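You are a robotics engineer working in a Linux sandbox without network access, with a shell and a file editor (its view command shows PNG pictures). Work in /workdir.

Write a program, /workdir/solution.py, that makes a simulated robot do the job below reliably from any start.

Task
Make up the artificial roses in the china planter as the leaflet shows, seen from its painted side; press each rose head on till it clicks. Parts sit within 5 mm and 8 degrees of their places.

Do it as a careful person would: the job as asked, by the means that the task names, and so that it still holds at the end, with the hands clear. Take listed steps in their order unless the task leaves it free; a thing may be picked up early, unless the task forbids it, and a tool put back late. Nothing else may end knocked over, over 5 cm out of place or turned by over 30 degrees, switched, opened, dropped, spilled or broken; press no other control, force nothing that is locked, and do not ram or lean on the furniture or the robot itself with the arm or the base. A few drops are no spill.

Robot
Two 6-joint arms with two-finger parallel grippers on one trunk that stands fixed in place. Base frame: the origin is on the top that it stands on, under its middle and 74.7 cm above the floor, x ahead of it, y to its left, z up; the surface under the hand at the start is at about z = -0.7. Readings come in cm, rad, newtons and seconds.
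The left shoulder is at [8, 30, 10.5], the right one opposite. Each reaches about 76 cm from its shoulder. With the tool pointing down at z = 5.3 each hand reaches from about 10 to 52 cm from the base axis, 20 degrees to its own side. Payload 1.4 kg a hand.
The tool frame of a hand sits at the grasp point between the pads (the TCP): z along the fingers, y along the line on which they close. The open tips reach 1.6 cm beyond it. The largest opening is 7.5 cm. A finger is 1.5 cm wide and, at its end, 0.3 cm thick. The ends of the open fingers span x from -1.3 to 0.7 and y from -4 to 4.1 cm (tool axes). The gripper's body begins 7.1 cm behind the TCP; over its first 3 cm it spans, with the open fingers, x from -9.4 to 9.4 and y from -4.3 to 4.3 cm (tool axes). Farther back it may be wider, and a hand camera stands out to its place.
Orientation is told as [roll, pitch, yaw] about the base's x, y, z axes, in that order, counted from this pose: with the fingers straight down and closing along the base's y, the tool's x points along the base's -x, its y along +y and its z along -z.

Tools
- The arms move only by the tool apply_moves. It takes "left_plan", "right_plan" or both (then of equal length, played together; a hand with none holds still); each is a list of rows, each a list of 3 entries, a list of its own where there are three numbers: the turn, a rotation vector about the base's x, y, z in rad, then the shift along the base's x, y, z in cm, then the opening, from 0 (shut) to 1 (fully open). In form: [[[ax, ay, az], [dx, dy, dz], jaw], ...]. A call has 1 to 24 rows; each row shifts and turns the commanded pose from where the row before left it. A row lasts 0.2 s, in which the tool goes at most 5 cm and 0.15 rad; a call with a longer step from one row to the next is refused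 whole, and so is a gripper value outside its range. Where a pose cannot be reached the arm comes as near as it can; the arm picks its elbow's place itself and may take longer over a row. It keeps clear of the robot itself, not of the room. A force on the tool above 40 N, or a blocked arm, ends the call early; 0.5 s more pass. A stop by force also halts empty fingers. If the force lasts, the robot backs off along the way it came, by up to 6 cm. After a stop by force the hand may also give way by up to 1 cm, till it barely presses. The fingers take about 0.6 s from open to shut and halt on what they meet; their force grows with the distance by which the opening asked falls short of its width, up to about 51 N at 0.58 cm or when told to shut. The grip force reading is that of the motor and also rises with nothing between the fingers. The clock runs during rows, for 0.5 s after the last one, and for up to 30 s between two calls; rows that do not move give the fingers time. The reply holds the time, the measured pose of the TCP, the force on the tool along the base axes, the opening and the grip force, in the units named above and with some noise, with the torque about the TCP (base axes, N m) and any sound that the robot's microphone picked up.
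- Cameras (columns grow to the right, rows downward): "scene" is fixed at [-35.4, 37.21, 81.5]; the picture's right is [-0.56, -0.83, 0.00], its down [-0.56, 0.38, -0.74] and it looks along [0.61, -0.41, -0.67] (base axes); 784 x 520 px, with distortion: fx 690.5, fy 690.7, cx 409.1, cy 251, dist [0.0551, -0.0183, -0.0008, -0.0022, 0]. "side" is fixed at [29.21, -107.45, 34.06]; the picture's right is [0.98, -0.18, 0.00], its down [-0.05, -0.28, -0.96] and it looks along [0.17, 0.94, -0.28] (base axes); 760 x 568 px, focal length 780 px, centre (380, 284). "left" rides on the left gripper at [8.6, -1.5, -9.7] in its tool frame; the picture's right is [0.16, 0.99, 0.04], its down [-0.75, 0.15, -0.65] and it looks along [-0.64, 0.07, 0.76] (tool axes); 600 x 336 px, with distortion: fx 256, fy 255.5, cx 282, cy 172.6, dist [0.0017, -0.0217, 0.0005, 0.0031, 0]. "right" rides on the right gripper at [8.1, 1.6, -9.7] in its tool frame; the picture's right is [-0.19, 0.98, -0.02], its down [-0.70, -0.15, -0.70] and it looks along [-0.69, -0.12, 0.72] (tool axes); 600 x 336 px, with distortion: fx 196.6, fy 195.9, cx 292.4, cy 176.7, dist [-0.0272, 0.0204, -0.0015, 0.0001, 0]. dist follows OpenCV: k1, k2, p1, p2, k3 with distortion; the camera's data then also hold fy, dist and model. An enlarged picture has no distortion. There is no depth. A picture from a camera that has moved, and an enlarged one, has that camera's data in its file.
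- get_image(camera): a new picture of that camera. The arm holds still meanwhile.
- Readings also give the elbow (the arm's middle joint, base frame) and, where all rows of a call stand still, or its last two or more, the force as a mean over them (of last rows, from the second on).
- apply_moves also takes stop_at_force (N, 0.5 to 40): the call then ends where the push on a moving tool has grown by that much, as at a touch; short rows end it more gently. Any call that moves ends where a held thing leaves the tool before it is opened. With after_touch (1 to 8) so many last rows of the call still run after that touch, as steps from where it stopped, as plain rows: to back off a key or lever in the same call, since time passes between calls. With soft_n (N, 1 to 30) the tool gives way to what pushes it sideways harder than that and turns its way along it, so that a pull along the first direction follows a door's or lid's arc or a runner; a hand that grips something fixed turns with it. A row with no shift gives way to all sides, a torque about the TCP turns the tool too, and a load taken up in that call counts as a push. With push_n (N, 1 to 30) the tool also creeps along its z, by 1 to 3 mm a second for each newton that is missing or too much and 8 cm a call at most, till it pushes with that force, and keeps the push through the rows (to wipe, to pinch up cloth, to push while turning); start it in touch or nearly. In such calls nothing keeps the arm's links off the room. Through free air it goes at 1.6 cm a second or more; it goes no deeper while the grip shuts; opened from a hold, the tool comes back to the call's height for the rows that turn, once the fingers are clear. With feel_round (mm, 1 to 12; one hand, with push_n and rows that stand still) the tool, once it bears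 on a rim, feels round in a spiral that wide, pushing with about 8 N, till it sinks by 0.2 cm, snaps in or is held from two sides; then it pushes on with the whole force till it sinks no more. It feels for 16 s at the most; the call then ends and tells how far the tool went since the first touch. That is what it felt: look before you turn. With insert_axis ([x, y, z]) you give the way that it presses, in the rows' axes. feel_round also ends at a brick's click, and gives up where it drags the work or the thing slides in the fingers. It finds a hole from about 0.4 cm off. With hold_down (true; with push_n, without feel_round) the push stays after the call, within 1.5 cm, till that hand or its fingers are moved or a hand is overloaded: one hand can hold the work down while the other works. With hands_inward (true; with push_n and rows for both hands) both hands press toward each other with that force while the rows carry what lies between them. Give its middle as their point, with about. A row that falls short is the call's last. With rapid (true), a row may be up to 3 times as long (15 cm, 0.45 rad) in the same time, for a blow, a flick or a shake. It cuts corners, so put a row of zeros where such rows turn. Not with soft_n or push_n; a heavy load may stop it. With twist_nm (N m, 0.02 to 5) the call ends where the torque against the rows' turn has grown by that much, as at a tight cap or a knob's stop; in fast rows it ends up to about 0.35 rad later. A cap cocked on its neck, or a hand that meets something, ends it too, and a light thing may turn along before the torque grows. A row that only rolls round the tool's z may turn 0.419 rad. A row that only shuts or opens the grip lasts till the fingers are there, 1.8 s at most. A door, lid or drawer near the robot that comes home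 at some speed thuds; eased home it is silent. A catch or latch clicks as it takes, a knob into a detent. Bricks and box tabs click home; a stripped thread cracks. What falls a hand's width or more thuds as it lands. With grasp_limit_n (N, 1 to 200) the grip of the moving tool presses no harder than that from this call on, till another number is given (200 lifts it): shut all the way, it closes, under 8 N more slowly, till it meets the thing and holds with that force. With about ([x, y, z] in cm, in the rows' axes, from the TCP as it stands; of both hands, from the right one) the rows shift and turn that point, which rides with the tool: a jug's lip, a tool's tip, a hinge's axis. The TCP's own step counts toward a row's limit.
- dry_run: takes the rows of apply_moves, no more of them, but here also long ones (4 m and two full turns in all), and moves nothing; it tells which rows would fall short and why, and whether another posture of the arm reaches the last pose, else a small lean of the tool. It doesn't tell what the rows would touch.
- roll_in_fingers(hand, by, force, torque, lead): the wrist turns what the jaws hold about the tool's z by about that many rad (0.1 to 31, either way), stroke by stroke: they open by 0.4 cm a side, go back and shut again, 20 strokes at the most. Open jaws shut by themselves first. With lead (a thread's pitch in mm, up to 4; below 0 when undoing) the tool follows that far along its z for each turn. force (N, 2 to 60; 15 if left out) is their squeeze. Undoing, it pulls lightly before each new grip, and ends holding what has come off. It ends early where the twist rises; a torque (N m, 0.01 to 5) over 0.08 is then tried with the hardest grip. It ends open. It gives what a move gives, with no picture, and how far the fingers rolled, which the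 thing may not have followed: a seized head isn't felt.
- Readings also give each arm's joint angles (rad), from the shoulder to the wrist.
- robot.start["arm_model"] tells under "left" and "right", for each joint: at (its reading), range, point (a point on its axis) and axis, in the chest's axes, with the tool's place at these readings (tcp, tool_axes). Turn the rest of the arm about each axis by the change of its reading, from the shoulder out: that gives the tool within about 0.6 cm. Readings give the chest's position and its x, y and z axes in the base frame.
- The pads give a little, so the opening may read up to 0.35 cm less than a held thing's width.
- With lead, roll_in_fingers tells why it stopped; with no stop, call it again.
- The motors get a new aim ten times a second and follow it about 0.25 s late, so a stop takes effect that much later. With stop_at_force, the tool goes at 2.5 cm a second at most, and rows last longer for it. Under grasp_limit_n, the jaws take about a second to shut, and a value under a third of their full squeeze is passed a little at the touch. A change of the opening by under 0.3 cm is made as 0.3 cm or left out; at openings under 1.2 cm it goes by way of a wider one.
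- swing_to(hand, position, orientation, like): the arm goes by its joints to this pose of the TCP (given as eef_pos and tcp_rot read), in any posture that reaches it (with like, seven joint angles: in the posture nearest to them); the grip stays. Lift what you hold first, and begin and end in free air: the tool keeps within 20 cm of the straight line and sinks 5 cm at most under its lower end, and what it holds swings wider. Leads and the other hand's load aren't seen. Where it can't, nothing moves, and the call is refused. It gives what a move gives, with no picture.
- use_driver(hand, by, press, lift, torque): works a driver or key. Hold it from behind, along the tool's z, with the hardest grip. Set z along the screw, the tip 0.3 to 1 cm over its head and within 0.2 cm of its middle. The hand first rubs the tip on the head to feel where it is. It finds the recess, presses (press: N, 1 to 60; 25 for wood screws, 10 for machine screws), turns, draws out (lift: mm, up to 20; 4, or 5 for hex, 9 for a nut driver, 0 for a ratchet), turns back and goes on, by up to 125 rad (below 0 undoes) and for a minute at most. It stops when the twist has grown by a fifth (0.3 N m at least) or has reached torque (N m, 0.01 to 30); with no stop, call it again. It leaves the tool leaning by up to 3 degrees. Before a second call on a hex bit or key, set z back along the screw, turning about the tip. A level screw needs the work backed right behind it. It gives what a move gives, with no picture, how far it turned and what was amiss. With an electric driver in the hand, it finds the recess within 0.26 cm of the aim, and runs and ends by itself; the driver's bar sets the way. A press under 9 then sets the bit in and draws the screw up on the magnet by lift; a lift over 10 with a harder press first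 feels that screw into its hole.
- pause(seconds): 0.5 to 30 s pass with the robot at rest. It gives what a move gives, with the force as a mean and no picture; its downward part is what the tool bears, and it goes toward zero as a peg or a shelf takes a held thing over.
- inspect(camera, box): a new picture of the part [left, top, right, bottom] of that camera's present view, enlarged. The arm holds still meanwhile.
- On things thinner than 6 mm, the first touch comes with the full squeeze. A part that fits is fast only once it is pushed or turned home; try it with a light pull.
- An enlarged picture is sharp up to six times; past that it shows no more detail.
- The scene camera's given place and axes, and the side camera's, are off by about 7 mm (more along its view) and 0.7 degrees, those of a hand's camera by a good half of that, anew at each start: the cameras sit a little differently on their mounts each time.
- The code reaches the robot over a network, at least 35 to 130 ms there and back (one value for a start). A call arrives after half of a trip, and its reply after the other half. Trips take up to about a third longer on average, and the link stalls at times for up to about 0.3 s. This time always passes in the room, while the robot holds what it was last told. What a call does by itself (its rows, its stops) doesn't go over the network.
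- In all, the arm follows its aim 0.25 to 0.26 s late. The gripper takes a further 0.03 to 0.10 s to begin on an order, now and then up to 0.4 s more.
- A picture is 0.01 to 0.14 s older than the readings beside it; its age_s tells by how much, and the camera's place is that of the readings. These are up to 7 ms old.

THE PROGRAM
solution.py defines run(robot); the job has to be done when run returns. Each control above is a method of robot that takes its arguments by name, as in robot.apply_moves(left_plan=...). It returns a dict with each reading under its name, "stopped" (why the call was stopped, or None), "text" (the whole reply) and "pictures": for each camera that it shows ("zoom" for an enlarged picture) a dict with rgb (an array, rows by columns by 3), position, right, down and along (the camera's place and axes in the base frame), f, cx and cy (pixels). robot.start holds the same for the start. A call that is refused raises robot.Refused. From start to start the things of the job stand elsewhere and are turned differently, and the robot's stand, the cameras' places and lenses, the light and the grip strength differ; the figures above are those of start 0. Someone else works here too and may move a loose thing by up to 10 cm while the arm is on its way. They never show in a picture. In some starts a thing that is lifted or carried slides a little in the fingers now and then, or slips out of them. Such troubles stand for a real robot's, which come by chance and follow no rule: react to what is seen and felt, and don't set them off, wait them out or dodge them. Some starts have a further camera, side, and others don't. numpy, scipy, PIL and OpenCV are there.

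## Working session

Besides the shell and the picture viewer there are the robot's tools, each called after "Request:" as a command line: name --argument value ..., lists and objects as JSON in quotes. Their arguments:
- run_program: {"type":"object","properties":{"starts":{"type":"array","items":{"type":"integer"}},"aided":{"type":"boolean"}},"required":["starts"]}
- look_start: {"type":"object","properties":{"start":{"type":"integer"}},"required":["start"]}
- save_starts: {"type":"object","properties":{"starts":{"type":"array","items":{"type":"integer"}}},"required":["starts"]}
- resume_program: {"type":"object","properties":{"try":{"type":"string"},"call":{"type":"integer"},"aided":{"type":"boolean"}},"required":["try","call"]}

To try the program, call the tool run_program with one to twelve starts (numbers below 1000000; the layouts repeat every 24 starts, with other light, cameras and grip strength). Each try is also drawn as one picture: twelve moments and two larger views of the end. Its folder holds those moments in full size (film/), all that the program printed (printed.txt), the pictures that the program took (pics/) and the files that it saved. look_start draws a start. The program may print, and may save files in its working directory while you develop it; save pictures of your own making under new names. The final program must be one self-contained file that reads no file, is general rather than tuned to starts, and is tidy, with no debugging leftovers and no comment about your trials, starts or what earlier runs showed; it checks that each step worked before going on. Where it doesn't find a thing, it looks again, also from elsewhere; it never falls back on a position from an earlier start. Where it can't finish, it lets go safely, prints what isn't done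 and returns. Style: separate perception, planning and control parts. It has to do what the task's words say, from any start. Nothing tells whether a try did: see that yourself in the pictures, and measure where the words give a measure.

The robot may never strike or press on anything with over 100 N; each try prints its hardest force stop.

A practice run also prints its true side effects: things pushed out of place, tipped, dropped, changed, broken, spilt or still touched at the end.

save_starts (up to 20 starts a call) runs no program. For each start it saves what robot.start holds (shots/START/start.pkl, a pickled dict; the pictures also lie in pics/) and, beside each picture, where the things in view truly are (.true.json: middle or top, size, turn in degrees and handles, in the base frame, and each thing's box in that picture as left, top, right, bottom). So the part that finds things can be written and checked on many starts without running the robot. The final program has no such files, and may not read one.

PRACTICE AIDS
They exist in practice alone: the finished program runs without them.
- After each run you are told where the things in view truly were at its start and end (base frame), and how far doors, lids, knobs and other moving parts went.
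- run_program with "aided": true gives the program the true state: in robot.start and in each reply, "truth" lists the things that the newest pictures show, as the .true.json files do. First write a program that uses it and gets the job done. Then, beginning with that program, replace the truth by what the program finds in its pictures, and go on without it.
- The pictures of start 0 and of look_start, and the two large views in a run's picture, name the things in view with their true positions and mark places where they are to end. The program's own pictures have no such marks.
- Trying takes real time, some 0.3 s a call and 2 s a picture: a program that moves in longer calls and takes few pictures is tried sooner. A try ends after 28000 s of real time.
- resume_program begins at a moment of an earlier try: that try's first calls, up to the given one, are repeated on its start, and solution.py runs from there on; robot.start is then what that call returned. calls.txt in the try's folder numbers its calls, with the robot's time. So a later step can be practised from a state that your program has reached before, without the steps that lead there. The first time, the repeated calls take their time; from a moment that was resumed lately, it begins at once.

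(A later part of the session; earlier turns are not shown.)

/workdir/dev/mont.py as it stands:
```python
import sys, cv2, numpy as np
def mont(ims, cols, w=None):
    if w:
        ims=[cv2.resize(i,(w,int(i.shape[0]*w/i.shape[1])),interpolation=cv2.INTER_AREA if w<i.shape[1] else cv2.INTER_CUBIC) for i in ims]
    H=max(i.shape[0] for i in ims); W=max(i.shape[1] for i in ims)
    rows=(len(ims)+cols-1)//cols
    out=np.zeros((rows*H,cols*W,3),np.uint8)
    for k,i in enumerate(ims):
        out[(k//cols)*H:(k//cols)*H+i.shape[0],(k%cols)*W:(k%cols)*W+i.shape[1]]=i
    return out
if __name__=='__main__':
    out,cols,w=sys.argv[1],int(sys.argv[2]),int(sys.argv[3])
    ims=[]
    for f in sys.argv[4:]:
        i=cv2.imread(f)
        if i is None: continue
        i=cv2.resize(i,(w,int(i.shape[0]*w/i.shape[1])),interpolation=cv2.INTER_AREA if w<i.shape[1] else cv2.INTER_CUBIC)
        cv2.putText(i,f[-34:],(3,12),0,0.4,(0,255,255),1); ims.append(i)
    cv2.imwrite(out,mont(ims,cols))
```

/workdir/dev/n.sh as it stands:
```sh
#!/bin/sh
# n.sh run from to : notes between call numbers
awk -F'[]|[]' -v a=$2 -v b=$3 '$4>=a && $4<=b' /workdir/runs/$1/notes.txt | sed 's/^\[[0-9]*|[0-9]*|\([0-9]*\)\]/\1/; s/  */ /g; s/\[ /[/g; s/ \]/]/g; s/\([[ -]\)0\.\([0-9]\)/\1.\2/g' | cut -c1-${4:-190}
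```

```bash
cd /workdir && cat src/45_grasp.py
```

```text
# ---- Grasps, and the routes by which the parts go into their places ----

class Handling:
    """How a kind of part is handled.

    width is the most that the fingers close on, least the least, and play what they open beyond it. The hand
    comes in from hover cm behind, and lifts the part by lift. The part looks the same after any of its spins.
    """

    def __init__(self, width, least, play, force, hover, lift, spins):
        self.width, self.least, self.play = width, least, play
        self.force, self.hover, self.lift = force, hover, lift
        self.spins = pose(rot_z(np.linspace(0, 2 * math.pi, spins, endpoint=False)))


HANDLING = {"block": Handling(5.1, 4.0, 2.0, 40, 4.5, 4.0, 2), "stem": Handling(0.66, 0.12, 1.9, 20, 6.0, 4.5, 24),
            "leaf": Handling(1.27, 0.4, 1.3, 14, 4.0, 4.0, 2), "rose": Handling(4.7, 0.6, 1.6, 20, 4.5, 4.0, 24)}
HARDEST_PRESS = 32.0
APPROACH = 2.5          # height over its base at which a part is first looked at
CRAMPED = -15.0         # merit of a grasp that is only a last resort
RELEASE = 0.65          # share of their play that the fingers open to let go


def opening_for(part, share=1.0):
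    handling = HANDLING[part.kind]
    return min(handling.width * part.scale + share * handling.play, FULL_OPENING)


def grasp_styles(part):
    """Ways to hold a part: the tool's poses in its frame, their merits, and which are fit to assemble it with."""
    if part.kind == "block":
        styles = grid(np.arange(-0.45, 0.56, 0.1), [0], [0], np.linspace(-4, 4, 5), [BLOCK[2] - 0.35], [0])
        tilt, turn, lean, x, z, depth = styles.T
        merit = -np.abs(tilt - 0.15) - 0.25 * np.abs(x)
    elif part.kind == "leaf":
        tilts = np.arange(-0.3, 0.71, 0.1)
        styles = np.vstack([grid(tilts, np.linspace(-0.6, 0.6, 7), [0], [0], [1.25], [0.9]),
                            grid(tilts[5:], [-1.45, -1.15, -0.85, 0.85, 1.15, 1.45], [0], [0], [1.7], [0.9]),
                            grid(tilts[2::2], [-0.5, 0, 0.5], [-0.55, -0.3, 0.3, 0.55], [0], [1.15], [0.9])])
        tilt, turn, lean, x, z, depth = styles.T
        merit = -np.abs(tilt - 0.45) - np.minimum(3 * turn ** 4, 1.2) - 3 * np.abs(lean)
    elif part.kind == "rose":
        styles = grid(np.arange(-0.45, 0.85, 0.075), [0], [0], [0], [2.15], [0.5])
        tilt, turn, lean, x, z, depth = styles.T
        merit = -3 * np.abs(tilt - 0.6)
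    else:
        height = STEM_HEIGHT[part.name]
        levels = np.arange(8.0, min(height - 1.1, 14.5), 1.2)
        styles = np.vstack([grid(np.arange(0.1, 1.15, 0.13), [0], [0], [0], levels, [0.4]),
                            grid([1.1, 1.25, 1.4], [0], [0], [0], levels, [1.3])])
        styles = styles[(height - styles[:, 4]) * part.scale * np.cos(styles[:, 0]) < 6.0]
        tilt, turn, lean, x, z, depth = styles.T
        merit = -0.15 * np.clip(z * part.scale + 14 * tilt - 18, 0, 4) - 0.4 * np.abs(tilt - 0.45) - (depth > 1)
    return styled_tools(part, styles), merit, (lean == 0) & (np.abs(turn) < 0.7)


def passing_styles(part):
    """The tool's poses for a hand that holds a part out by its foot, and for the hand that takes it over."""
    if part.kind == "stem":
        level = STEM_HEIGHT[part.name] / 2 + 3.5
        styles = (grid(np.outer([1, -1], np.arange(1.1, 2.2, 0.2)).ravel(), [0], [0], [0], [1.5, 3.0], [1.3]),
                  grid([0.3, 0.5, 0.7], [0], [0], [0], [level], [0.4]))
    else:
        foot, head, depth = (0.05, 1.6, 0.9) if part.kind == "leaf" else (0.3, 2.15, 0.5)
        styles = (grid(np.arange(-0.3, 0.7, 0.15), [0], [math.pi], [0], [foot], [0.9]),
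                  grid([0.3, 0.45, 0.6], [0], [0], [0], [head], [depth]))
    return [styled_tools(part, each) for each in styles]


def styled_tools(part, styles):
    """Tool poses from rows of tilt, turn, lean, the pinched point's x and z, and its depth beyond the TCP."""
    tilt, turn, lean, x, z, depth = styles.T
    R = rot_x(lean) @ tool_rotation(turn, tilt)
    return pose(R, part.scale * np.c_[x, 0 * x, z] - depth[:, None] * R[:, :, 2])


def backed(tool, distance):
    return tool @ pose(position=(0, 0, -distance))


def block_routes(planter):
    """The block dips one corner into the planter, feels for both walls, and then levels out and sinks."""
    steps = np.array([[0.12, 0.3, 0.7, 0.6, 3.0], [0.12, 0.3, 0.7, 0.6, -0.7], [0.12, 0.3, -0.3, -0.3, -0.7],
                      [0.12, 0.0, -0.3, -0.35, -1.2], [0.0, 0.0, -0.4, 0.0, -1.7], [0.0, 0.0, 0.0, 0.0, -2.7],
                      [0.0, 0.0, 0.0, 0.0, -3.6]])
    pitch, roll, short_x, short_y, height = steps.T
    routes = []
    for end, side in grid([1, -1], [1, -1]):
        corner = planter.scale * BLOCK / 2 * [end, side, 0] + 0.7 * UP
        R = rot_y(end * pitch) @ rot_x(-side * roll)
        places = corner + np.c_[-end * short_x, -side * short_y, height + planter.scale * PLANTER[2]]
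        routes += [planter.pose @ pose(R, places - R @ corner) @ spin for spin in HANDLING["block"].spins]
    return np.array(routes)


class Step:
    """One part going into or onto its base, at a place along the planter."""

    DEPTHS = {"block": PLANTER[2] - PLANTER_FLOOR, "stem": BLOCK[2], "leaf": COLLAR_DEPTH + 0.15,
              "rose": SOCKET_DEPTH}

    def __init__(self, part, base, planter, along=0.0):
        self.part, self.base, self.planter, self.along = part, base, planter, along
        self.clicked = self.done = False

    @property
    def depth(self):
        return self.DEPTHS[self.part.kind] * self.part.scale

    @property
    def mouth(self):
        """Where the part's foot meets the base."""
        if self.part.kind != "stem":
            return self.base.top
        holes = self.base.at(grid(HOLES, [0], [BLOCK[2]]))
        return holes[length(holes - self.planter.at((self.along, 0, 0))).argmin()]

    @property
    def upright(self):
        return rot_z(bearing(self.planter.pose[:3, 0]) + math.pi / 2 * (self.part.kind == "leaf"))

    @property
    def seat(self):
        return pose(rot_between(UP, self.base.axis) @ self.upright, self.mouth - self.depth * self.base.axis)

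    @property
    def sunk(self):
        """How far the part's foot is below the mouth."""
        return (self.mouth - self.part.foot) @ self.base.axis

    @property
    def offset(self):
        """How far the part's foot is beside the line along which it goes in."""
        return length(self.mouth - self.sunk * self.base.axis - self.part.foot)

    @property
    def twist(self):
        if self.part.kind not in ("block", "leaf"):
            return 0.0
        return wrap(bearing(self.upright.T @ self.part.pose[:3, 0]), math.pi)

    @property
    def engaged(self):
        return self.offset < 0.9 and -0.2 < self.sunk < self.depth + 1 and self.part.axis[2] > 0.9

    @property
    def seated(self):
        return (self.engaged and self.sunk > self.depth - 0.45 and abs(self.twist) < 0.085
                and (self.clicked or self.part.kind != "rose"))

    def lined_up(self, depth):
        """The pose nearest to the part's own in which it is in line with its base, its foot at that depth."""
        R = rot_z(-self.twist) @ self.part.pose[:3, :3]
        return pose(rot_between(R[:, 2], self.base.axis) @ R, self.mouth - depth * self.base.axis)

    def routes(self):
        """Each way to the seat, as a run of the part's poses."""
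        if self.part.kind == "block":
            return block_routes(self.base)
        heights = np.outer([self.depth + APPROACH, self.depth, 0], self.base.axis)
        return shifted((self.seat @ HANDLING[self.part.kind].spins)[:, None], heights)

    def preview(self):
        """A stand-in for the part where it will be in the end."""
        height = PLANTER_FLOOR
        if self.base.kind == "stem":
            height += STEM_HEIGHT[self.base.name] - self.DEPTHS[self.part.kind]
        return Part(self.part.name, pose(self.upright, self.planter.at((self.along, 0, height))), self.part.scale)


def plan_steps(parts, colours):
    """The leaflet's steps. The planter's x axis runs from left to right as seen from its painted side."""
    planter, block, *loose = parts

    def take(name):
        return loose.pop([part.name for part in loose].index(name))

    stems = [take(name) for name in STEM_ROW]
    return ([Step(block, planter, planter)]
            + [Step(stems[k], block, planter, HOLES[k]) for k in (2, 1, 3, 0, 4)]
            + [Step(take("leaf"), stems[k], planter, HOLES[k]) for k in (1, 3, 2)]
            + [Step(take(colours[k] + " rose"), stems[k], planter, HOLES[k]) for k in (0, 4, 1, 3, 2)])


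def comfort(space, tools):
    """How well an arm gets through runs of tool poses: below CRAMPED barely, minus infinity not at all."""
    q, room = space.chain.solve(tools)
    room = room.min(-1)
    merit, kept = np.full(room.shape, -np.inf), room > 0.0
    if kept.any():
        gap, under, _ = space.gaps(q[kept].reshape(-1, 6))
        gap, room = np.minimum(gap, 5 * (under + 0.35)).reshape(kept.sum(), -1).min(1), room[kept]
        strain = 0.05 / (room + 0.002) + 0.6 / np.maximum(gap + 0.2, 0.1) + 0.15 * (q[kept][:, -1, 4:] ** 2).sum(1)
        strain += 3 * np.maximum(np.abs(q[kept][..., 4]).max(1) - 0.9, 0)
        merit[kept] = np.where(gap > -0.15, CRAMPED * ((gap < 0.1) | (room < 0.035)) - strain, -np.inf)
    return merit


def pick_comfort(space, part, tools):
    handling = HANDLING[part.kind]
    run = [backed(tools, share * handling.hover) for share in (1, 0.5)] + [shifted(tools, handling.lift * UP), tools]
    return comfort(space, np.stack(run, -3))


def place_comfort(space, part, tools):
    """tools holds the tool's poses along routes. A rose's route has to leave the wrist room to press."""
    away = [backed(tools[..., -1:, :, :], share * HANDLING[part.kind].hover) for share in (0.4, 0.8)]
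    merit = comfort(space, np.concatenate([*away, tools], -3))
    if part.kind == "rose":
        q = space.chain.solve(tools[..., -1, :, :])[0]
        links = space.chain.links(q)
        lever = np.cross(links[3][..., :3, 1], links[-1][..., :3, 3] - links[3][..., :3, 3])[..., 2]
        pressed = q[..., 3] - lever * HARDEST_PRESS / 100 / JOINT_STIFFNESS[3]
        merit -= 8 * np.maximum(pressed - space.chain.high[3], 0)
    return merit


class Grasp:
    """An arm and the tool's pose in the part's frame.

    With a spot, the part is only to be moved there; a taker is the grasp that takes it over at that spot.
    """

    def __init__(self, merit=-np.inf, arm=None, tool=None, spot=None, taker=None):
        self.merit, self.arm, self.tool, self.spot, self.taker = merit, arm, tool, spot, taker


class GraspPlanner:
    """Chooses the arm and grasp for a step, and a place to set the part down on the way if that is needed.

    coming are parts that will stand in the planter by the time that the step is taken.
    """

    def __init__(self, station, step, coming=()):
        self.station, self.step, self.part, self.coming = station, step, step.part, coming
        self.spins, without = HANDLING[step.part.kind].spins, [step.part, step.base] if step.engaged else [step.part]
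        self.grips, self.merit, self.proper = grasp_styles(step.part)
        self.now, self.then = ({arm: station.space(arm, opening_for(step.part), without, True, extra)
                                for arm in station.arms} for extra in ((), coming))

    def placing(self, arm, grips):
        """The merit of each grip for putting the part in its place."""
        step, routes = self.step, self.step.routes()
        if self.coming:
            routes = step.preview().pose @ inverse(step.seat) @ routes
        space = self.station.space(arm, opening_for(self.part, RELEASE), [self.part, step.base], True,
                                   [part for part in self.coming if length((part.foot - routes[0, -1, :3, 3])[:2]) > 1])
        return place_comfort(space, self.part, routes @ grips[:, None, None]).max(1)

    def onward(self):
        """For each arm, the merit of each style of grasp for assembling the part."""
        merits = {arm: np.where(self.proper, self.merit, -np.inf) for arm in self.station.arms}
        for arm, merit in merits.items():
            merit[self.proper] += self.placing(arm, self.grips[self.proper])
        return merits

    def reach(self, arm, places, count):
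        """For each place of the part, the best of the count best styles there: total merit and tool pose."""
        styles = np.argsort(-self.onward[arm])[:count]
        grasps = (self.spins @ self.grips[styles, None]).reshape(-1, 4, 4)
        totals = pick_comfort(self.then[arm], self.part, places[:, None] @ grasps)
        totals += np.repeat(self.onward[arm][styles], len(self.spins))
        return totals.max(1), grasps[totals.argmax(1)]

    def shut_in(self):
        """Whether no hand will get at the part by then."""
        tools = self.part.pose @ self.spins @ self.grips[:, None]
        return max(pick_comfort(space, self.part, tools).max() for space in self.then.values()) < -1.8

    def direct(self):
        """The best grasp for taking the part straight to its seat."""
        plans = [(*self.reach(arm, self.part.pose[None], 99), arm) for arm in self.station.arms]
        merit, tool, arm = max(plans, key=lambda plan: plan[0][0])
        return Grasp(merit[0], arm, tool[0])

    def free_spots(self, count=260):
        """Poses in which the part could rest on the table, and a merit for those known to be bare."""
        station, part = self.station, self.part
        points = np.vstack([RANDOM.uniform([12, -45, 0], [55, 45, 0], (count, 3)), *station.bare_spots * 8])
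        spots = pose(rot_z(RANDOM.uniform(-math.pi, math.pi, len(points))), points * [1, 1, 0] + station.floor * UP)
        if part.kind == "stem":
            spots = spots @ pose(rot_y(math.pi / 2), (-part.shape.bulk[0], 0, 1.0))
        balls = part.balls()
        gap = (self.then[station.arms[0]].distance(apply(spots, balls[:, :3])) - balls[:, 3]).min(1)
        free = (gap > 2.0) & within(station.table, points, 8.0)
        return spots[free], 0.5 * (np.arange(len(points)) >= count)[free] - 0.5

    def detour(self):
        """The best grasp for moving the part to a spot from which it can be taken to its seat."""
        spots, worth = self.free_spots()
        worth += np.max([self.reach(arm, spots, max(24 // len(self.spins), 2))[0] for arm in self.now], axis=0)
        order, best = np.argsort(-worth)[:60], Grasp()
        for arm, space in self.now.items():
            grasps = self.spins @ self.grips[:, None]
            picks = pick_comfort(space, self.part, self.part.pose @ grasps) + 0.5 * self.merit[:, None]
            for style in np.argsort(-picks.max(1))[:5]:
                downs = pick_comfort(space, self.part, spots[order, None] @ grasps[style]).max(1)
                totals = worth[order] + picks[style].max() + 0.5 * downs - 0.4
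                if totals.max() > best.merit:
                    best = Grasp(totals.max(), arm, grasps[style, picks[style].argmax()], spots[order[totals.argmax()]])
        return best

    def handover(self, giver):
        """The best grasp for holding the part out to the other hand, which can then turn it upright."""
        part, taker = self.part, self.station.other(giver)
        gives, takes = passing_styles(part)
        gives = (self.spins @ gives[:, None]).reshape(-1, 4, 4)
        picks = pick_comfort(self.now[giver], part, part.pose @ gives)
        give, spins = gives[picks.argmax()], self.spins[::max(len(self.spins) // 6, 1)]
        onward = np.repeat(np.maximum(self.placing(taker, takes), -5.0), len(spins))
        takes = (spins @ takes[:, None]).reshape(-1, 4, 4)
        spots = pose(Rotation.random(3000, RANDOM).as_matrix(), RANDOM.uniform([20, -15, 22], [45, 15, 36], (3000, 3)))
        offers = picks.max() + pick_comfort(self.now[giver], part, spots @ give)
        offers[self.now[giver].distance(spots[:, :3, 3]) < 2 * part.shape.bulk[0] + 7] -= 5
        order = np.argsort(-offers)[:400]
        totals = offers[order, None] + pick_comfort(self.now[taker], part, spots[order, None] @ takes) + onward
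        best = Grasp()
        for k in np.argsort(-totals.max(1))[:60]:
            spot, style = spots[order[k]], totals[k].argmax()
            giver.reserved = [giver.chain.solve(spot @ give)[0]]
            space = self.station.space(taker, opening_for(part), [part], True)
            merit = offers[order[k]] + onward[style] + pick_comfort(space, part, (spot @ takes[style])[None])[0]
            if merit > best.merit:
                best = Grasp(merit, giver, give, spot, Grasp(onward[style], taker, takes[style]))
        giver.reserved = []
        return best

    def choose(self):
        grasps = [self.direct()]
        if not self.step.engaged:
            if grasps[0].merit < -2.3 and self.part.kind != "stem":
                grasps.append(self.detour())
            if all(grasp.merit < CRAMPED for grasp in grasps) and self.part.kind != "block":
                grasps += map(self.handover, self.station.arms)
        return max(grasps, key=lambda grasp: grasp.merit)
```

```bash
cd /workdir && cat src/65_station.py src/40_space.py
```

```text
TALLEST_THING = 20.5


class Station:
    """Both arms and what is known of the table: moves safely, and takes pictures."""

    def __init__(self, robot):
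        self.link = Link(robot)
        self.arms = self.link.arms = [Arm(self.link, hand) for hand in SIDE]
        self.fixtures = {"leaflet": (pose(position=(80, 0, 0)), (30, 60, 29), 0.0)}
        self.floor, self.parts, self.bare_spots = TALLEST_THING, [], []
        cells = grid(np.arange(-4.0, 80, 5), np.arange(-72.0, 74, 5), [2.0])
        self.table = cells[np.min([length((cells - arm.chain.foot)[:, :2]) for arm in self.arms], axis=0) < 72]

    def other(self, arm):
        return self.arms[self.arms[0] is arm]

    @property
    def free_arms(self):
        return [arm for arm in self.arms if not arm.held]

    def space(self, arm, opening=None, without=(), alone=False, extra=()):
        """The room that an arm has: now, or with the other arm parked, or with parts taken away or added."""
        solids = [part.solid() for part in (*self.parts, *extra) if part not in (*without, arm.held)]
        other, load = self.other(arm), None
        if arm.held:
            balls = arm.held.balls()
            load = np.c_[apply(arm.grip, balls[:, :3]), balls[:, 3]]
        others = [other.balls(q)[:-FINGER_COUNT] for q in other.reserved] + [other.balls(other.parked if alone else None)]
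        return Space(arm, [*self.fixtures.values(), *solids], self.floor, np.vstack(others),
                     max(arm.width, arm.jaw * FULL_OPENING) if opening is None else opening, load)

    def screens(self):
        """The fingers and fixtures, as wedges that block the sight."""
        return ([wedge for arm in self.arms for wedge in finger_wedges(arm.pose, arm.width)]
                + [solid_wedge(solid) for name, solid in self.fixtures.items() if name != "wall"])

    def wedges(self, without=()):
        return [wedge for part in self.parts if part not in without for wedge in part.wedges()]

    def view(self, arm, points=None, margin=0.0):
        balls = np.vstack([STAND_BALLS] + [each.balls()[:-FINGER_COUNT] for each in self.arms])
        return View(arm.photograph(points, margin), arm.pose @ arm.mount, arm.hand, balls, self.screens())

    def move(self, arm, q):
        if travel(q, arm.joints) > 1.5:
            path = plan_path(self.space(arm), arm.joints, q)
            if path is None:
                raise Trouble(f"no free way for the {arm.hand} arm")
            arm.follow(path, 0.7 if arm.held else 1.0)

    def visit(self, arm, postures):
        """Goes to each of the postures that it can get to."""
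        for q in postures:
            try:
                self.move(arm, q)
            except Dropped:
                raise
            except Trouble as trouble:
                note("skipped", trouble)
                continue
            yield q

    def park(self, arm):
        self.move(arm, arm.parked)

    def rise(self):
        """Lifts both hands straight up over everything, leaning them no more than the reach demands."""
        for arm in self.arms:
            start, path = arm.pose, []
            axis = np.cross(unit(start[:3, 3] - arm.chain.foot), UP)
            leans = rot_exp(np.linspace(0, 1, 21)[:, None] * unit(axis)) @ start[:3, :3]
            for height in np.linspace(start[2, 3] + 1, TALLEST_THING + 5, 8):
                q, room = arm.chain.solve(pose(leans, np.r_[start[:2, 3], height]))
                path.append(q[np.argmax(np.minimum(room, 0.05))])
            arm.follow(path, 0.7, smooth=True)
            arm.jaw = 0.0

    def overview(self, cells, count):
        """Pictures of some cells of the table from high up, in tiles."""
        arms = self.free_arms
        for arm in arms:
            self.park(arm)
            arm.jaw = 0.0
        spaces, views = [self.space(arm, 0.0) for arm in arms], []
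        for space in spaces:
            space.floor = TALLEST_THING
        wedges = [solid_wedge(self.fixtures["leaflet"]), *(solid_wedge(part.solid()) for part in self.parts[:2])]
        for arm, postures in zip(arms, plan_survey(spaces, arms, cells, wedges, count)):
            for _ in self.visit(arm, postures):
                lens = View(arm.lens, arm.pose @ arm.mount, None, arm.balls())
                shown = cells[lens.shows(cells, 0, wedges)]
                tiles = (lens.project(shown) > lens.size / 2) @ [1, 2]
                views += [self.view(arm, shown[tiles == tile], 3.0) for tile in range(4) if (tiles == tile).sum() > 3]
            self.park(arm)
        return views

    def look_at(self, points, margin, elevation, beside=(), without=()):
        """Takes the free arm that is better placed for it to where it sees the points. Gives its view, or None."""
        sight = points, self.screens(), self.wedges(without), beside, elevation
        plans = [(*plan_watch(self.space(arm, 0.0), arm, *sight), arm) for arm in self.free_arms]
        for _, q, arm in sorted(plans, key=lambda plan: -plan[0]):
            if q is not None:
                if self.space(arm).clearance(arm.joints)[0] > 1.0:
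                    arm.jaw = 0.0
                for _ in self.visit(arm, [q]):
                    return self.view(arm, points, margin)
        return None


class LeafletReader:
    """Finds the leaflet, and calibrates both arms on views of it."""

    def __init__(self, station):
        self.station, self.size = station, 1.0
        self.sightings, self.postures, self.whites = [], [], {hand: [] for hand in SIDE}
        self.sheet = self.find()
        station.fixtures.update(leaflet=leaflet_solid(self.sheet, 1.0, 5.0), wall=wall_solid(self.sheet, []))
        self.model = sheet_layout(4)
        self.reference = self.face()
        self.model = flatten(blur(self.reference, 1.3), np.linalg.inv(sheet_raster(SHEET_DETAIL)), 4)

    def find(self):
        """The sheet's rough pose."""
        planes = [sheet_pose(np.array([x, y, 13.0]), facing)
                  for x, y, facing in grid(np.arange(54, 92, 3.5), [-18, 0, 18], np.arange(-0.8, 0.81, 0.16))]
        for out, turn in ((16, 0.3), (20, 0.0), (24, 0.6)):
            found = []
            for arm in self.station.arms:
                side = SIDE[arm.hand]
                self.station.move(arm, arm.chain.solve(pose(tool_rotation(-side * turn, 0.8), (40, side * out, 28)))[0])
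                view = self.station.view(arm)
                score, homography = search_sheet(view, planes, 14.0)
                if score > 0.25:
                    sheet = sheet_from_homography(view, homography)
                    view = self.station.view(arm, apply(sheet, SHEET_POINTS), 5.0)
                    found.append((*align_sheet(view, sheet_to_picture(view, sheet), sheet_layout(4)), view))
            score, homography, view = max(found, key=lambda item: item[0], default=(0, None, None))
            if score > 0.55:
                return sheet_from_homography(view, homography)
        raise Trouble("the leaflet was not found")

    def face(self):
        """A flattened grey picture of the whole sheet, taken from in front of it."""
        for border in (2.5, 1.5, 0.5, 0.0, -1.0):
            corners = apply(self.sheet, grid(*np.linspace(-border, SHEET + border, 3).T, [0]))
            view = self.station.look_at(corners, 2.0, (0.3, 0.8), [corners[1]])
            score, homography = self.match(view) if view else (0.0, None)
            note("face", border, score)
            if score > 0.6:
                self.sheet = sheet_from_homography(view, homography)
                return flatten(view.rgb, sheet_to_picture(view, self.sheet), SHEET_DETAIL).mean(2)
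        raise Trouble("the leaflet could not be seen as a whole")

    @property
    def scaled(self):
        return self.sheet @ np.diag([self.size, self.size, 1, 1])

    @property
    def floor(self):
        """The table's height, as the leaflet's stand tells it."""
        return apply(self.scaled, (SHEET[0] / 2, SHEET[1], 0))[2] - 0.7

    def match(self, view):
        _, homography = search_sheet(view, [self.scaled @ pose(position=UP * depth) for depth in (-6, -3, 0, 3, 6)], 8.0)
        return (0.0, None) if homography is None else align_sheet(view, homography, self.model)

    def sight(self, arm):
        view = self.station.view(arm, apply(self.scaled, SHEET_POINTS), 3.0)
        _, homography = self.match(view)
        pairs = None if homography is None else match_sheet(view, homography, self.reference)
        if pairs is not None:
            self.sightings.append((view, *pairs))
            self.postures.append((arm.hand, arm.read + sag(arm.read), arm.play))
            self.whites[arm.hand].append(paper_white(flatten(view.rgb, cv2.findHomography(*pairs)[0], 4)))

    def calibrate(self, count):
        """Takes about count more views with each hand, and fits the arms to all views so far."""
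        station = self.station
        for arm in station.arms:
            wanted = len(self.whites[arm.hand]) + count
            for _ in range(3):
                missing = wanted - len(self.whites[arm.hand])
                if missing >= 2:
                    for _ in station.visit(arm, plan_calibration(station.space(arm), arm, self.sheet, missing)):
                        self.sight(arm)
            station.park(arm)
        if min(map(len, self.whites.values())) < 4:
            raise Trouble("the leaflet could not be seen well enough")
        mounts = {arm.hand: arm.given_mount for arm in station.arms}
        fitted, self.sheet, self.size = calibrate(self.postures, true_sheet_poses(self.sightings), mounts, self.sheet)
        for arm in station.arms:
            arm.adopt(fitted[arm.hand])
        station.fixtures.update(leaflet=leaflet_solid(self.sheet, self.size, 0.8),
                                wall=wall_solid(self.sheet, station.parts))

    def colours(self):
        """The roses' colours from left to right, once two close looks at the leaflet agree on them."""
        eyes, readings = [], []
        for _ in range(6):
            view = self.station.look_at(apply(self.scaled, SHEET_ROSES), 4.0, (0.3, 1.0), eyes[-1:])
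            if view:
                flat = flatten(blur(view.rgb, 1.0), sheet_to_picture(view, self.scaled), SHEET_DETAIL)
                colours = read_colours(flat, np.median(self.whites[view.hand], axis=0))
                if colours and colours in readings:
                    return colours
                eyes.append(view.eye), readings.append(colours)
        raise Trouble("the colours on the leaflet could not be read")


# =============================================================================================
# Planning
# =============================================================================================

FINGER_COUNT = 2 * len(FINGER_BALLS)
LINK_COUNT = len(UPPER_ARM_BALLS) + len(FOREARM_BALLS)
JOINT_LEVER = np.array([45.0, 40.0, 35.0, 25.0, 20.0, 14.0])     # cm that the hand travels for a rad
TRAVEL_MARGIN = 2.5


class Space:
    """The room that one arm has: solids, a floor, the rest of the robot, and what the hand carries."""

    def __init__(self, arm, solids, floor, others, opening, load=None):
        self.chain, self.mount, self.floor, self.others = arm.chain, arm.mount, floor, others
        self.opening, self.load = opening, np.zeros((0, 4)) if load is None else load
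        frames = inverse(np.array([place for place, _, _ in solids]))
        self.axes = np.float32(frames[:, :3, :3].transpose(2, 1, 0).reshape(3, -1))
        self.origins = np.float32(frames[:, :3, 3].T.ravel())
        self.halves = np.float32([half for _, half, _ in solids]).T.ravel()
        self.radii = np.float32([radius for _, _, radius in solids])

    def distance(self, points):
        """Distance from points to the nearest solid."""
        beyond = np.abs(np.float32(points.reshape(-1, 3)) @ self.axes + self.origins) - self.halves
        beyond = np.maximum(beyond, 0).reshape(len(beyond), 3, -1) ** 2
        return (np.sqrt(beyond[:, 0] + beyond[:, 1] + beyond[:, 2]) - self.radii).min(1).reshape(points.shape[:-1])

    def gaps(self, q):
        """For each posture: the gap round the arm, that under its fingers, and that round its load."""
        links = self.chain.links(q)
        centres, radii = arm_balls(links, self.opening, self.mount)
        gap, height = self.distance(centres) - radii, centres[..., 2] - radii - self.floor
        height[:, :len(UPPER_ARM_BALLS)] = gap[:, :2] = np.inf
        gap = np.minimum(gap, self.robot_gap(centres, radii, LINK_COUNT))
        arm = np.minimum(gap.min(1), height[:, :-FINGER_COUNT].min(1) - BOARD_HEIGHT)
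        load = np.full(len(q), np.inf)
        if len(self.load):
            points, radii = apply(links[-1], self.load[:, :3]), self.load[:, 3]
            both = np.concatenate([centres[:, :LINK_COUNT], points], 1)
            own = self.robot_gap(both, np.r_[np.zeros(LINK_COUNT), radii], LINK_COUNT)[:, LINK_COUNT:]
            above = points[..., 2] - self.floor - BOARD_HEIGHT
            load = np.minimum(np.minimum(self.distance(points), above) - radii, own).min(1)
        return arm, height[:, -FINGER_COUNT:].min(1), load

    def robot_gap(self, centres, radii, first):
        """Gap to the mast and the other arm and, from ball number first on, to this arm's foot and upper arm."""
        out, up = length(centres[..., :2]), centres[..., 2]
        gap = np.min([np.hypot(np.maximum(out - radius, 0), np.maximum(up - top, 0)) for radius, top in MAST], axis=0)
        if len(self.others):
            apart = cdist(centres.reshape(-1, 3), self.others[:, :3]) - self.others[:, 3] - 1.0
            gap = np.minimum(gap, apart.min(1).reshape(gap.shape))
        hand = centres[:, first:]
        foot = length(np.maximum(np.abs(hand - self.chain.foot * [1, 1, 0]) - [2.2, 9.0, 3.5], 0)) - 3.0
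        shoulder, bone = centres[:, :1], centres[:, len(UPPER_ARM_BALLS) - 1, None] - centres[:, :1]
        along = np.clip(((hand - shoulder) * bone).sum(-1, keepdims=True) / UPPER_ARM ** 2, 0, 1)
        gap[:, first:] = np.minimum(gap[:, first:], np.minimum(foot, length(hand - shoulder - along * bone) - 4.6))
        return gap - radii

    def clearance(self, q):
        arm, under, load = self.gaps(np.atleast_2d(q))
        return np.min([arm, under - BOARD_HEIGHT, load], axis=0)


def travel(a, b):
    return length((a - b) * JOINT_LEVER)


def plan_path(space, start, goal):
    """Joint waypoints from start to goal that keep clear, or None. The margin tapers off at tight ends."""
    ends = np.array([start, goal])
    tools, tight = space.chain.forward(ends), np.minimum(space.clearance(ends), TRAVEL_MARGIN)

    def fits(q):
        away = np.stack([travel(q, start), travel(q, goal)], 1)
        needed = np.minimum((tight - 0.25 + 0.13 * np.maximum(away - 2, 0)).min(1), TRAVEL_MARGIN)
        return (space.clearance(q) >= needed) & (space.chain.is_usual(q, -0.05) | (away.min(1) < 5))

    def passes(a, b):
        q = np.linspace(a, b, 3 + int(travel(a, b) / 1.5))
        return fits(q[2::5]).all() and fits(q).all()

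    if passes(start, goal):
        return [goal]
    nodes, verdicts = ends, {}
    for count in (12, 40, 120):
        shifts = RANDOM.normal([0, 0, 7], [5, 5, 5], (count, 2, 3)) * RANDOM.uniform(0.3, 1.5, (count, 2, 1))
        raised = space.chain.solve(shifted(tools, shifts))[0].reshape(-1, 6)
        between = start + RANDOM.uniform(-0.1, 1.1, (2 * count, 1)) * (goal - start)
        between += RANDOM.normal([0, -0.45, 0, 0, 0, 0], [0.15, 0.35, 0.3, 0.3, 0.2, 0.2], between.shape)
        fresh = np.clip(np.vstack([raised, between]), space.chain.low + 0.1, space.chain.high - 0.06)
        fresh = fresh[space.chain.is_usual(fresh, 0.05)]
        nodes = np.vstack([nodes, fresh[fits(fresh)]])
        costs = travel(nodes[:, None], nodes[None]) + 10.0
        for (i, j), good in verdicts.items():
            costs[i, j] = costs[j, i] = costs[i, j] * good
        for _ in range(150):
            before, route = dijkstra(costs, indices=0, return_predecessors=True)[1], [1]
            if before[1] < 0:
                break
            while route[0] != 0:
                route.insert(0, before[route[0]])
            for i, j in zip(route, route[1:]):
                if (i, j) not in verdicts:
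                    verdicts[i, j] = passes(nodes[i], nodes[j])
                if not verdicts[i, j]:
                    costs[i, j] = costs[j, i] = 0
                    break
            else:
                return list(nodes[route[1:]])
    return None


def postures_facing(arm, eyes, points, opening, share=1.0, sway=0.45):
    """Random postures with the camera at the eyes and the points in its picture, clear of the fingers."""
    toward = points.mean(0) - eyes
    count, axis = len(eyes), arm.mount[:3, 2]
    tilt = np.arctan2(length(toward[:, :2]), -toward[:, 2]) - math.atan2(-axis[0], axis[2])
    R = tool_rotation(bearing(toward) + RANDOM.normal(0, sway, count), tilt + RANDOM.uniform(-0.25, 0.6, count))
    R = R @ rot_z(RANDOM.normal(0, 0.6 * sway, count))
    tools = pose(R, eyes - R @ arm.mount[:3, 3])
    q, room = arm.chain.solve(tools)
    kept = np.flatnonzero((room > 0.08) & (np.abs(q[:, 4]) < 1.0))
    local = apply(inverse(tools[kept]), points).reshape(-1, 3)
    lens = View(arm.lens, arm.mount, None, PALM_BALLS, finger_wedges(np.eye(4), opening))
    kept = kept[lens.shows(local, 12).reshape(len(kept), len(points)).mean(1) >= share]
    return kept, q[kept]


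def plan_calibration(space, arm, sheet, count):
    """Postures that show the leaflet and tell the most about the arm's errors, in a short tour."""
    points = apply(sheet, SHEET_POINTS)
    eyes = RANDOM.uniform([5, -15, space.floor + 3], [45, 50, 60], (6000, 3)) * [1, SIDE[arm.hand], 1]
    eyes = eyes[angle_between(points.mean(0) - eyes, sheet[:3, 2]) < 0.95]
    q = postures_facing(arm, eyes, points, space.opening, 0.75, 0.8)[1][:600]
    q = q[space.clearance(q) > TRAVEL_MARGIN]
    effects = []
    for posture in q:
        links = arm.chain.links(posture)
        camera = links[-1] @ arm.mount
        R, lever = camera[:3, :3], points.mean(0) - camera[:3, 3]
        mount = np.block([[np.cross(R.T, lever).T * 0.007, R * 0.4], [R * 0.007, np.zeros((3, 3))]])
        effect = np.c_[jacobian(links, points.mean(0)) * 0.03, mount, np.diag([1, 1, 1, 0.02, 0.02, 0.02])]
        effects.append(effect / np.repeat([0.08, 0.002], 3)[:, None])
    effects, known, chosen = np.array(effects), np.eye(18), []
    for _ in range(min(count, len(q))):
        gain = np.linalg.slogdet(np.eye(6) + effects @ np.linalg.inv(known) @ effects.transpose(0, 2, 1))[1]
        gain[chosen] = -1
        chosen.append(int(gain.argmax()))
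        known = known + effects[chosen[-1]].T @ effects[chosen[-1]]
    return tour(arm.joints, q[chosen])


def tour(start, postures):
    left, order = list(postures), [start]
    while left:
        order.append(left.pop(int(np.argmin(travel(np.array(left), order[-1])))))
    return order[1:]


def plan_survey(spaces, arms, cells, wedges, count):
    """High postures for both arms from which every cell is seen well, from several sides."""
    options = []
    for arm, space in zip(arms, spaces):
        q = RANDOM.uniform([-1.9, -1.0, 0.6, 0.2, -0.7, -1.9], [1.9, 0.7, 2.0, 1.45, 0.7, 1.9], (900, 6))
        tools = arm.chain.forward(q)
        cameras = tools @ arm.mount
        good = ((cameras[:, 2, 2] < -0.3) & (cameras[:, 2, 3] < space.floor + 26) & (np.abs(tools[:, :2, 3]) < 58).all(1)
                & arm.chain.is_usual(q, 0.08))
        good[good] = space.clearance(q[good]) > TRAVEL_MARGIN
        for posture, tool, camera in zip(q[good], tools[good], cameras[good]):
            palm = np.c_[apply(tool, PALM_BALLS[:, :3]), PALM_BALLS[:, 3]]
            view = View(arm.lens, camera, None, np.vstack([STAND_BALLS, palm]), finger_wedges(tool, space.opening))
            rays = cells - view.eye
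            worth = view.shows(cells, 10, wedges) * np.clip(1.7 - length(rays) / 55, 0, 1) * -unit(rays)[:, 2]
            options.append((arm, posture, worth, unit(rays)))
    covered, chosen = np.zeros(len(cells)), []
    novelty = np.array([worth for _, _, worth, _ in options])
    for _ in range(count):
        best = int((np.exp(-covered) - np.exp(-covered - novelty)).sum(1).argmax())
        covered, chosen = covered + novelty[best], chosen + [options[best]]
        for row, (_, _, _, rays) in zip(novelty, options):
            row *= np.where(options[best][2] > 0.2, np.clip(length(rays - options[best][3]) / 0.4, 0.2, 1), 1)
    return [tour(arm.joints, [posture for owner, posture, _, _ in chosen if owner is arm]) for arm in arms]


def plan_watch(space, arm, points, screens, things, beside, elevation):
    """A posture from which the arm's camera sees the points, from another side than the eyes beside do.

    elevation is the range of angles at which it may look down. Screens and things must not stand in
    front of the points, and things had better not stand behind them. Gives the posture's merit too.
    """
    middle, count = points.mean(0), 12000
    up, away = RANDOM.uniform(*elevation, count), RANDOM.uniform(11 + length(points - middle).max(), 65, count)
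    rays = heading(RANDOM.uniform(-math.pi, math.pi, count)) * np.cos(up)[:, None] + np.sin(up)[:, None] * UP
    eyes, merit = middle + rays * away[:, None], -np.maximum(away - 22, 0) / 50
    if len(beside):
        apart = np.min([np.abs(np.sin(bearing(rays) - bearing(eye - middle))) for eye in beside], axis=0)
        merit += 2.0 * np.sqrt(np.minimum(apart, 0.9))
    kept, q = postures_facing(arm, eyes, points, space.opening)
    merit = merit[kept] - travel(q, arm.joints) / 400
    order = np.argsort(-merit)[:500]
    order = order[space.clearance(q[order]) > TRAVEL_MARGIN] if len(order) else order
    if not len(order):
        return -np.inf, None
    eyes = np.repeat(eyes[kept[order]], len(points), axis=0)
    lines = np.tile(points, (len(order), 1)) - eyes
    thing = first_hit(eyes, unit(lines), None, things)
    screen = first_hit(eyes, unit(lines), np.vstack([space.others[:-FINGER_COUNT], STAND_BALLS]), screens)
    hidden = (np.minimum(thing, screen) < length(lines) - 0.3).reshape(len(order), -1).mean(1)
    merit = merit[order] - 2.5 * hidden - np.isfinite(thing).reshape(len(order), -1).mean(1)
    best = np.argmax(merit - 99 * (hidden > 0.7))
    return (merit[best], q[order[best]]) if hidden[best] <= 0.7 else (-np.inf, None)
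```

```bash
cd /workdir && dev/n.sh 029_start8 150 262 220 | head -80; python3 dev/events.py '029_start8*' | head -20
```

```text
152 place long stem [1.87] [.87 .87] .6 [57.49 36.46 -1.03] [-.03 .03 1.]
156 place leaf [1.87 1.12 .83 1.01] [.95 .93] .92 [36.33 25.23 -1.28] [0. .01 1.]
160 place leaf [1.85 .77 .86 .92] [.94 .95] .81 [26.99 48.49 -1.55] [-0. .01 1.]
165 place leaf [1.89 1.1 .67 .95] [.96 .93] .89 [69.06 33.02 -.9] [.01 .01 1.]
169 place red rose [.99 .7 .56 .74 .81 .86 .66 .74] [1.0] .99 [44.15 6.3 -1.02] [-.02 -.04 1.]
173 place pink rose [.94 .7 .59 .67 .77 .76 .65 .64] [1.0] .98 [41.34 -24.44 -.47] [-.03 .01 1.]
177 place yellow rose [1.06 .53 .56 .66 .85 .82 .45 .72] [1.0] .97 [18.14 -21.14 .1] [.03 .02 1.]
179 skipped no free way for the left arm
181 place blue rose [1.27 .87 1.04 1.06 1.04 1. .79 .7] [1.0] .95 [-.87 -10.64 -.53] [-.02 .03 1.]
185 place white rose [1.03 .61 .66 .81 .9 .88 .67 .69] [1.0] .98 [34.88 -7.1 -.68] [-.05 0. 1.]
187 colours .09 ['yellow', 'red', 'white', 'pink', 'blue']
189 colours .08 ['yellow', 'red', 'white', 'pink', 'blue']
189 take block -.79 right tilt .55 [0. 0. 5.39] [23.5 22.84 -1.24] None
193 place block [1.73] [.97] .92 [23.55 22.71 -1.12] [.01 .01 1.]
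193 confirm [-.01 -.1 -.13]
200 grip [-.04 -.1 0.] 4.79 [-.8 -.6 -.6]
202 carry -.26 [.95 .26 1.85 .46 -.09 -.1]
206 joint 1 [.87 .81 .94 .7] [.99, .95] rel [-.12 .35 4.95] tilt [-.2 .24] [-0. 0.] twist .01 sd [.07 .06 .03] slip [-.03 -.02 -.14] cross .94
211 dip [-.02 .05 -.08] [.7 1.3 .2]
213 block [-.02 -.17 .03] [-1.4 -.9 -1.1]
214 block [.01 .26 .58] [2.5 2.3 .7]
215 block [.13 .47 .59] [.6 .5 3.1]
216 block [.35 .71 1.39] [-.5 -3.1 9.1]
221 place block [.52] [.23 .37] .56 [29.12 5.35 2.42] [-.03 -.03 1.]
225 place block [.7] [.31 .48] .75 [29. 5.29 1.81] [-.01 -.01 1.]
248 block [.04, .03, .03] [.09, .17, .06]
252 place block [.44] [.21 .32] .56 [34.21 14.27 .2] [.01 .03 1.]
```

```bash
cd /workdir && for s in 0 1 5; do python3 dev/final.py 029_start$s; done; cat dev/L.py dev/final.py
```

```text
0 short stem d=0.05,-0.16 foot 0.90 top 12.60 tilt 0
0 yellow rose d=0.05,-0.16 foot 11.60 top 15.10 tilt 0
1 medium stem d=-0.03,-0.12 foot 0.95 top 15.95 tilt 0
1 leaf d=-0.03,-0.12 foot 10.40 top 12.30 tilt 0 yaw 3
1 white rose d=-0.03,-0.12 foot 15.00 top 18.50 tilt 0
2 block d=0.00,0.00 foot 1.00 top 7.10 tilt 0 yaw 0
2 long stem d=0.11,0.08 foot 0.95 top 19.35 tilt 2
2 leaf d=0.23,0.17 foot 13.80 top 15.70 tilt 2 yaw 1
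2 blue rose d=0.36,0.35 foot 18.30 top 21.80 tilt 2
3 medium stem d=-0.08,0.04 foot 0.95 top 15.95 tilt 0
3 leaf d=-0.08,0.04 foot 10.40 top 12.30 tilt 0 yaw 3
3 red rose d=-0.08,0.04 foot 15.00 top 18.50 tilt 0
4 short stem d=0.01,-0.05 foot 0.90 top 12.60 tilt 1
4 pink rose d=-0.00,-0.15 foot 11.60 top 15.10 tilt 1
0 short stem d=0.07,-0.02 foot 1.02 top 12.67 tilt 0
0 yellow rose d=0.07,-0.02 foot 11.70 top 15.19 tilt 0
1 medium stem d=0.04,-0.01 foot 0.97 top 16.02 tilt 0
1 leaf d=0.04,-0.01 foot 10.48 top 12.33 tilt 0 yaw 1
1 white rose d=0.04,-0.01 foot 15.00 top 18.49 tilt 0
2 block d=0.00,-0.00 foot 0.97 top 7.09 tilt 0 yaw 0
2 long stem d=0.10,-0.02 foot 0.97 top 19.32 tilt 1
2 leaf d=0.10,-0.02 foot 13.88 top 15.73 tilt 1 yaw -2
2 blue rose d=0.20,-0.03 foot 18.39 top 21.89 tilt 1
3 medium stem d=-0.10,0.22 foot 0.97 top 16.02 tilt 2
3 leaf d=-0.20,0.24 foot 10.48 top 12.33 tilt 2 yaw -1
3 red rose d=-0.30,0.25 foot 15.00 top 18.49 tilt 2
4 short stem d=0.06,0.20 foot 1.02 top 12.67 tilt 0
4 pink rose d=0.06,0.20 foot 11.70 top 15.19 tilt 0
0 short stem d=-0.08,0.09 foot 1.03 top 12.74 tilt 0
0 yellow rose d=-0.08,0.09 foot 11.71 top 15.20 tilt 0
1 medium stem d=-0.09,0.14 foot 1.03 top 16.02 tilt 0
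1 leaf d=-0.09,0.14 foot 10.48 top 12.33 tilt 0 yaw 0
1 white rose d=-0.09,0.14 foot 15.10 top 18.59 tilt 0
2 block d=-0.11,0.09 foot 1.03 top 7.19 tilt 0 yaw 0
2 long stem d=0.10,0.01 foot 0.98 top 19.36 tilt 2
2 leaf d=0.09,0.11 foot 13.87 top 15.72 tilt 2 yaw 1
2 blue rose d=0.29,0.12 foot 18.39 top 21.88 tilt 2
3 medium stem d=-0.12,0.05 foot 1.03 top 16.02 tilt 0
3 leaf d=-0.12,0.05 foot 10.48 top 12.33 tilt 0 yaw 0
3 red rose d=-0.12,0.05 foot 15.10 top 18.59 tilt 0
4 short stem d=-0.13,0.10 foot 1.03 top 12.74 tilt 0
4 pink rose d=-0.13,0.10 foot 11.71 top 15.20 tilt 0
import sys,pickle,json,glob,os,time
sys.path.insert(0,'/workdir/dev'); os.chdir('/workdir')
from mont import mont
for _f in sorted(glob.glob('/workdir/src/*.py'))+['dev/hook.py']: exec(compile(open(_f).read(),_f,'exec'))
def note(*a): print(*[round(float(v),2) if isinstance(v,(float,np.floating)) else v for v in a])
def snaps(run,name=None):
    f=glob.glob(f"runs/{run}")[0]; return [(c,n,lambda d=d:_load(d,f)) for c,n,d in _records(f+"/snaps.pkl") if name in (None,n)]
def unpack(d):
    v=View.__new__(View); v.maps={}; v.__dict__.update(d); v.rgb=cv2.imdecode(d['rgb'],1); return v
def loadlog(run):
    D=pickle.load(open(f'runs/{run}/log.pkl','rb')); D['views']=[unpack(d) for d in D['views']]
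    D['close']=[(t,[unpack(d) for d in V]) for t,V in D.get('close',[])]
    S,size=D['sheet']; Lv=pose(rot_between(S[:3,2],sheet_pose(np.zeros(3),bearing(S[:3,2]))[:3,2])); D['sheet']=Lv@S,size
    for v in D['views']+[v for t,V in D['close'] for v in V]:
        v.camera=Lv@v.camera; v.balls=np.c_[apply(Lv,v.balls[:,:3]),v.balls[:,3]]; v.wedges=[np.c_[apply(Lv,w[:,:3]),w[:,3]] for w in v.wedges]
    return D
def save(ims,cols,f='/tmp/m.png'): cv2.imwrite(f,mont([np.ascontiguousarray(i[...,::-1]) for i in ims],cols))
def truth(s):
    th={}
    for f in glob.glob(f'shots/{s}/pics/*.true.json'):
        for t in json.load(open(f))['things']: th[(t['name'],tuple(t['centre']))]=t
    return list(th.values())
def draw(v,parts,col=(255,0,255),im=None):
    im=v.rgb.copy() if im is None else im
    for p in parts:
        P=p.at(p.shape.edges(apply(inverse(p.pose),v.eye)/p.scale)[0]); P=P[v.shows(P,0,p.wedges())]
        for u in v.project(P): cv2.circle(im,tuple(int(k) for k in np.round(u*8)),7,col,-1,cv2.LINE_AA,3)
        if p.kind=='rose': cv2.polylines(im,[cv2.convexHull(v.project(p.at(revolved(*PETALS))).astype(np.int32))],True,col,1)
    return im
exec(open('dev/L.py').read())
def final(run):
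    T={}
    for c,n,k,r in _records(run+'/calls.pkl'):
        now={}
        for t in r.get('truth') or []: now.setdefault(t['name'],[]).append(t)
        T.update(now)
    P=true_part(T['china planter'][0]); out=[]
    for ts in T.values():
        for t in ts:
            p=true_part(t)
            if p and p.kind!='planter':
                l=apply(inverse(P.pose),np.array(t['centre'])); k=np.abs(HOLES*P.scale-l[0]).argmin()
                out.append((k,l[2],'%d %s d=%.2f,%.2f foot %.2f top %.2f tilt %d'%(k,p.name,l[0]-HOLES[k]*P.scale,l[1],(l[2]-t['size'][2]/2)/P.scale,(l[2]+t['size'][2]/2)/P.scale,t['tilt'])+(' yaw %d'%np.degrees(wrap(np.radians(t['yaw']-P.t['yaw']),math.pi)) if p.kind in('leaf','block') else '')))
    for o in sorted(out): print(o[2])
if __name__=='__main__': final('runs/'+sys.argv[1])
```

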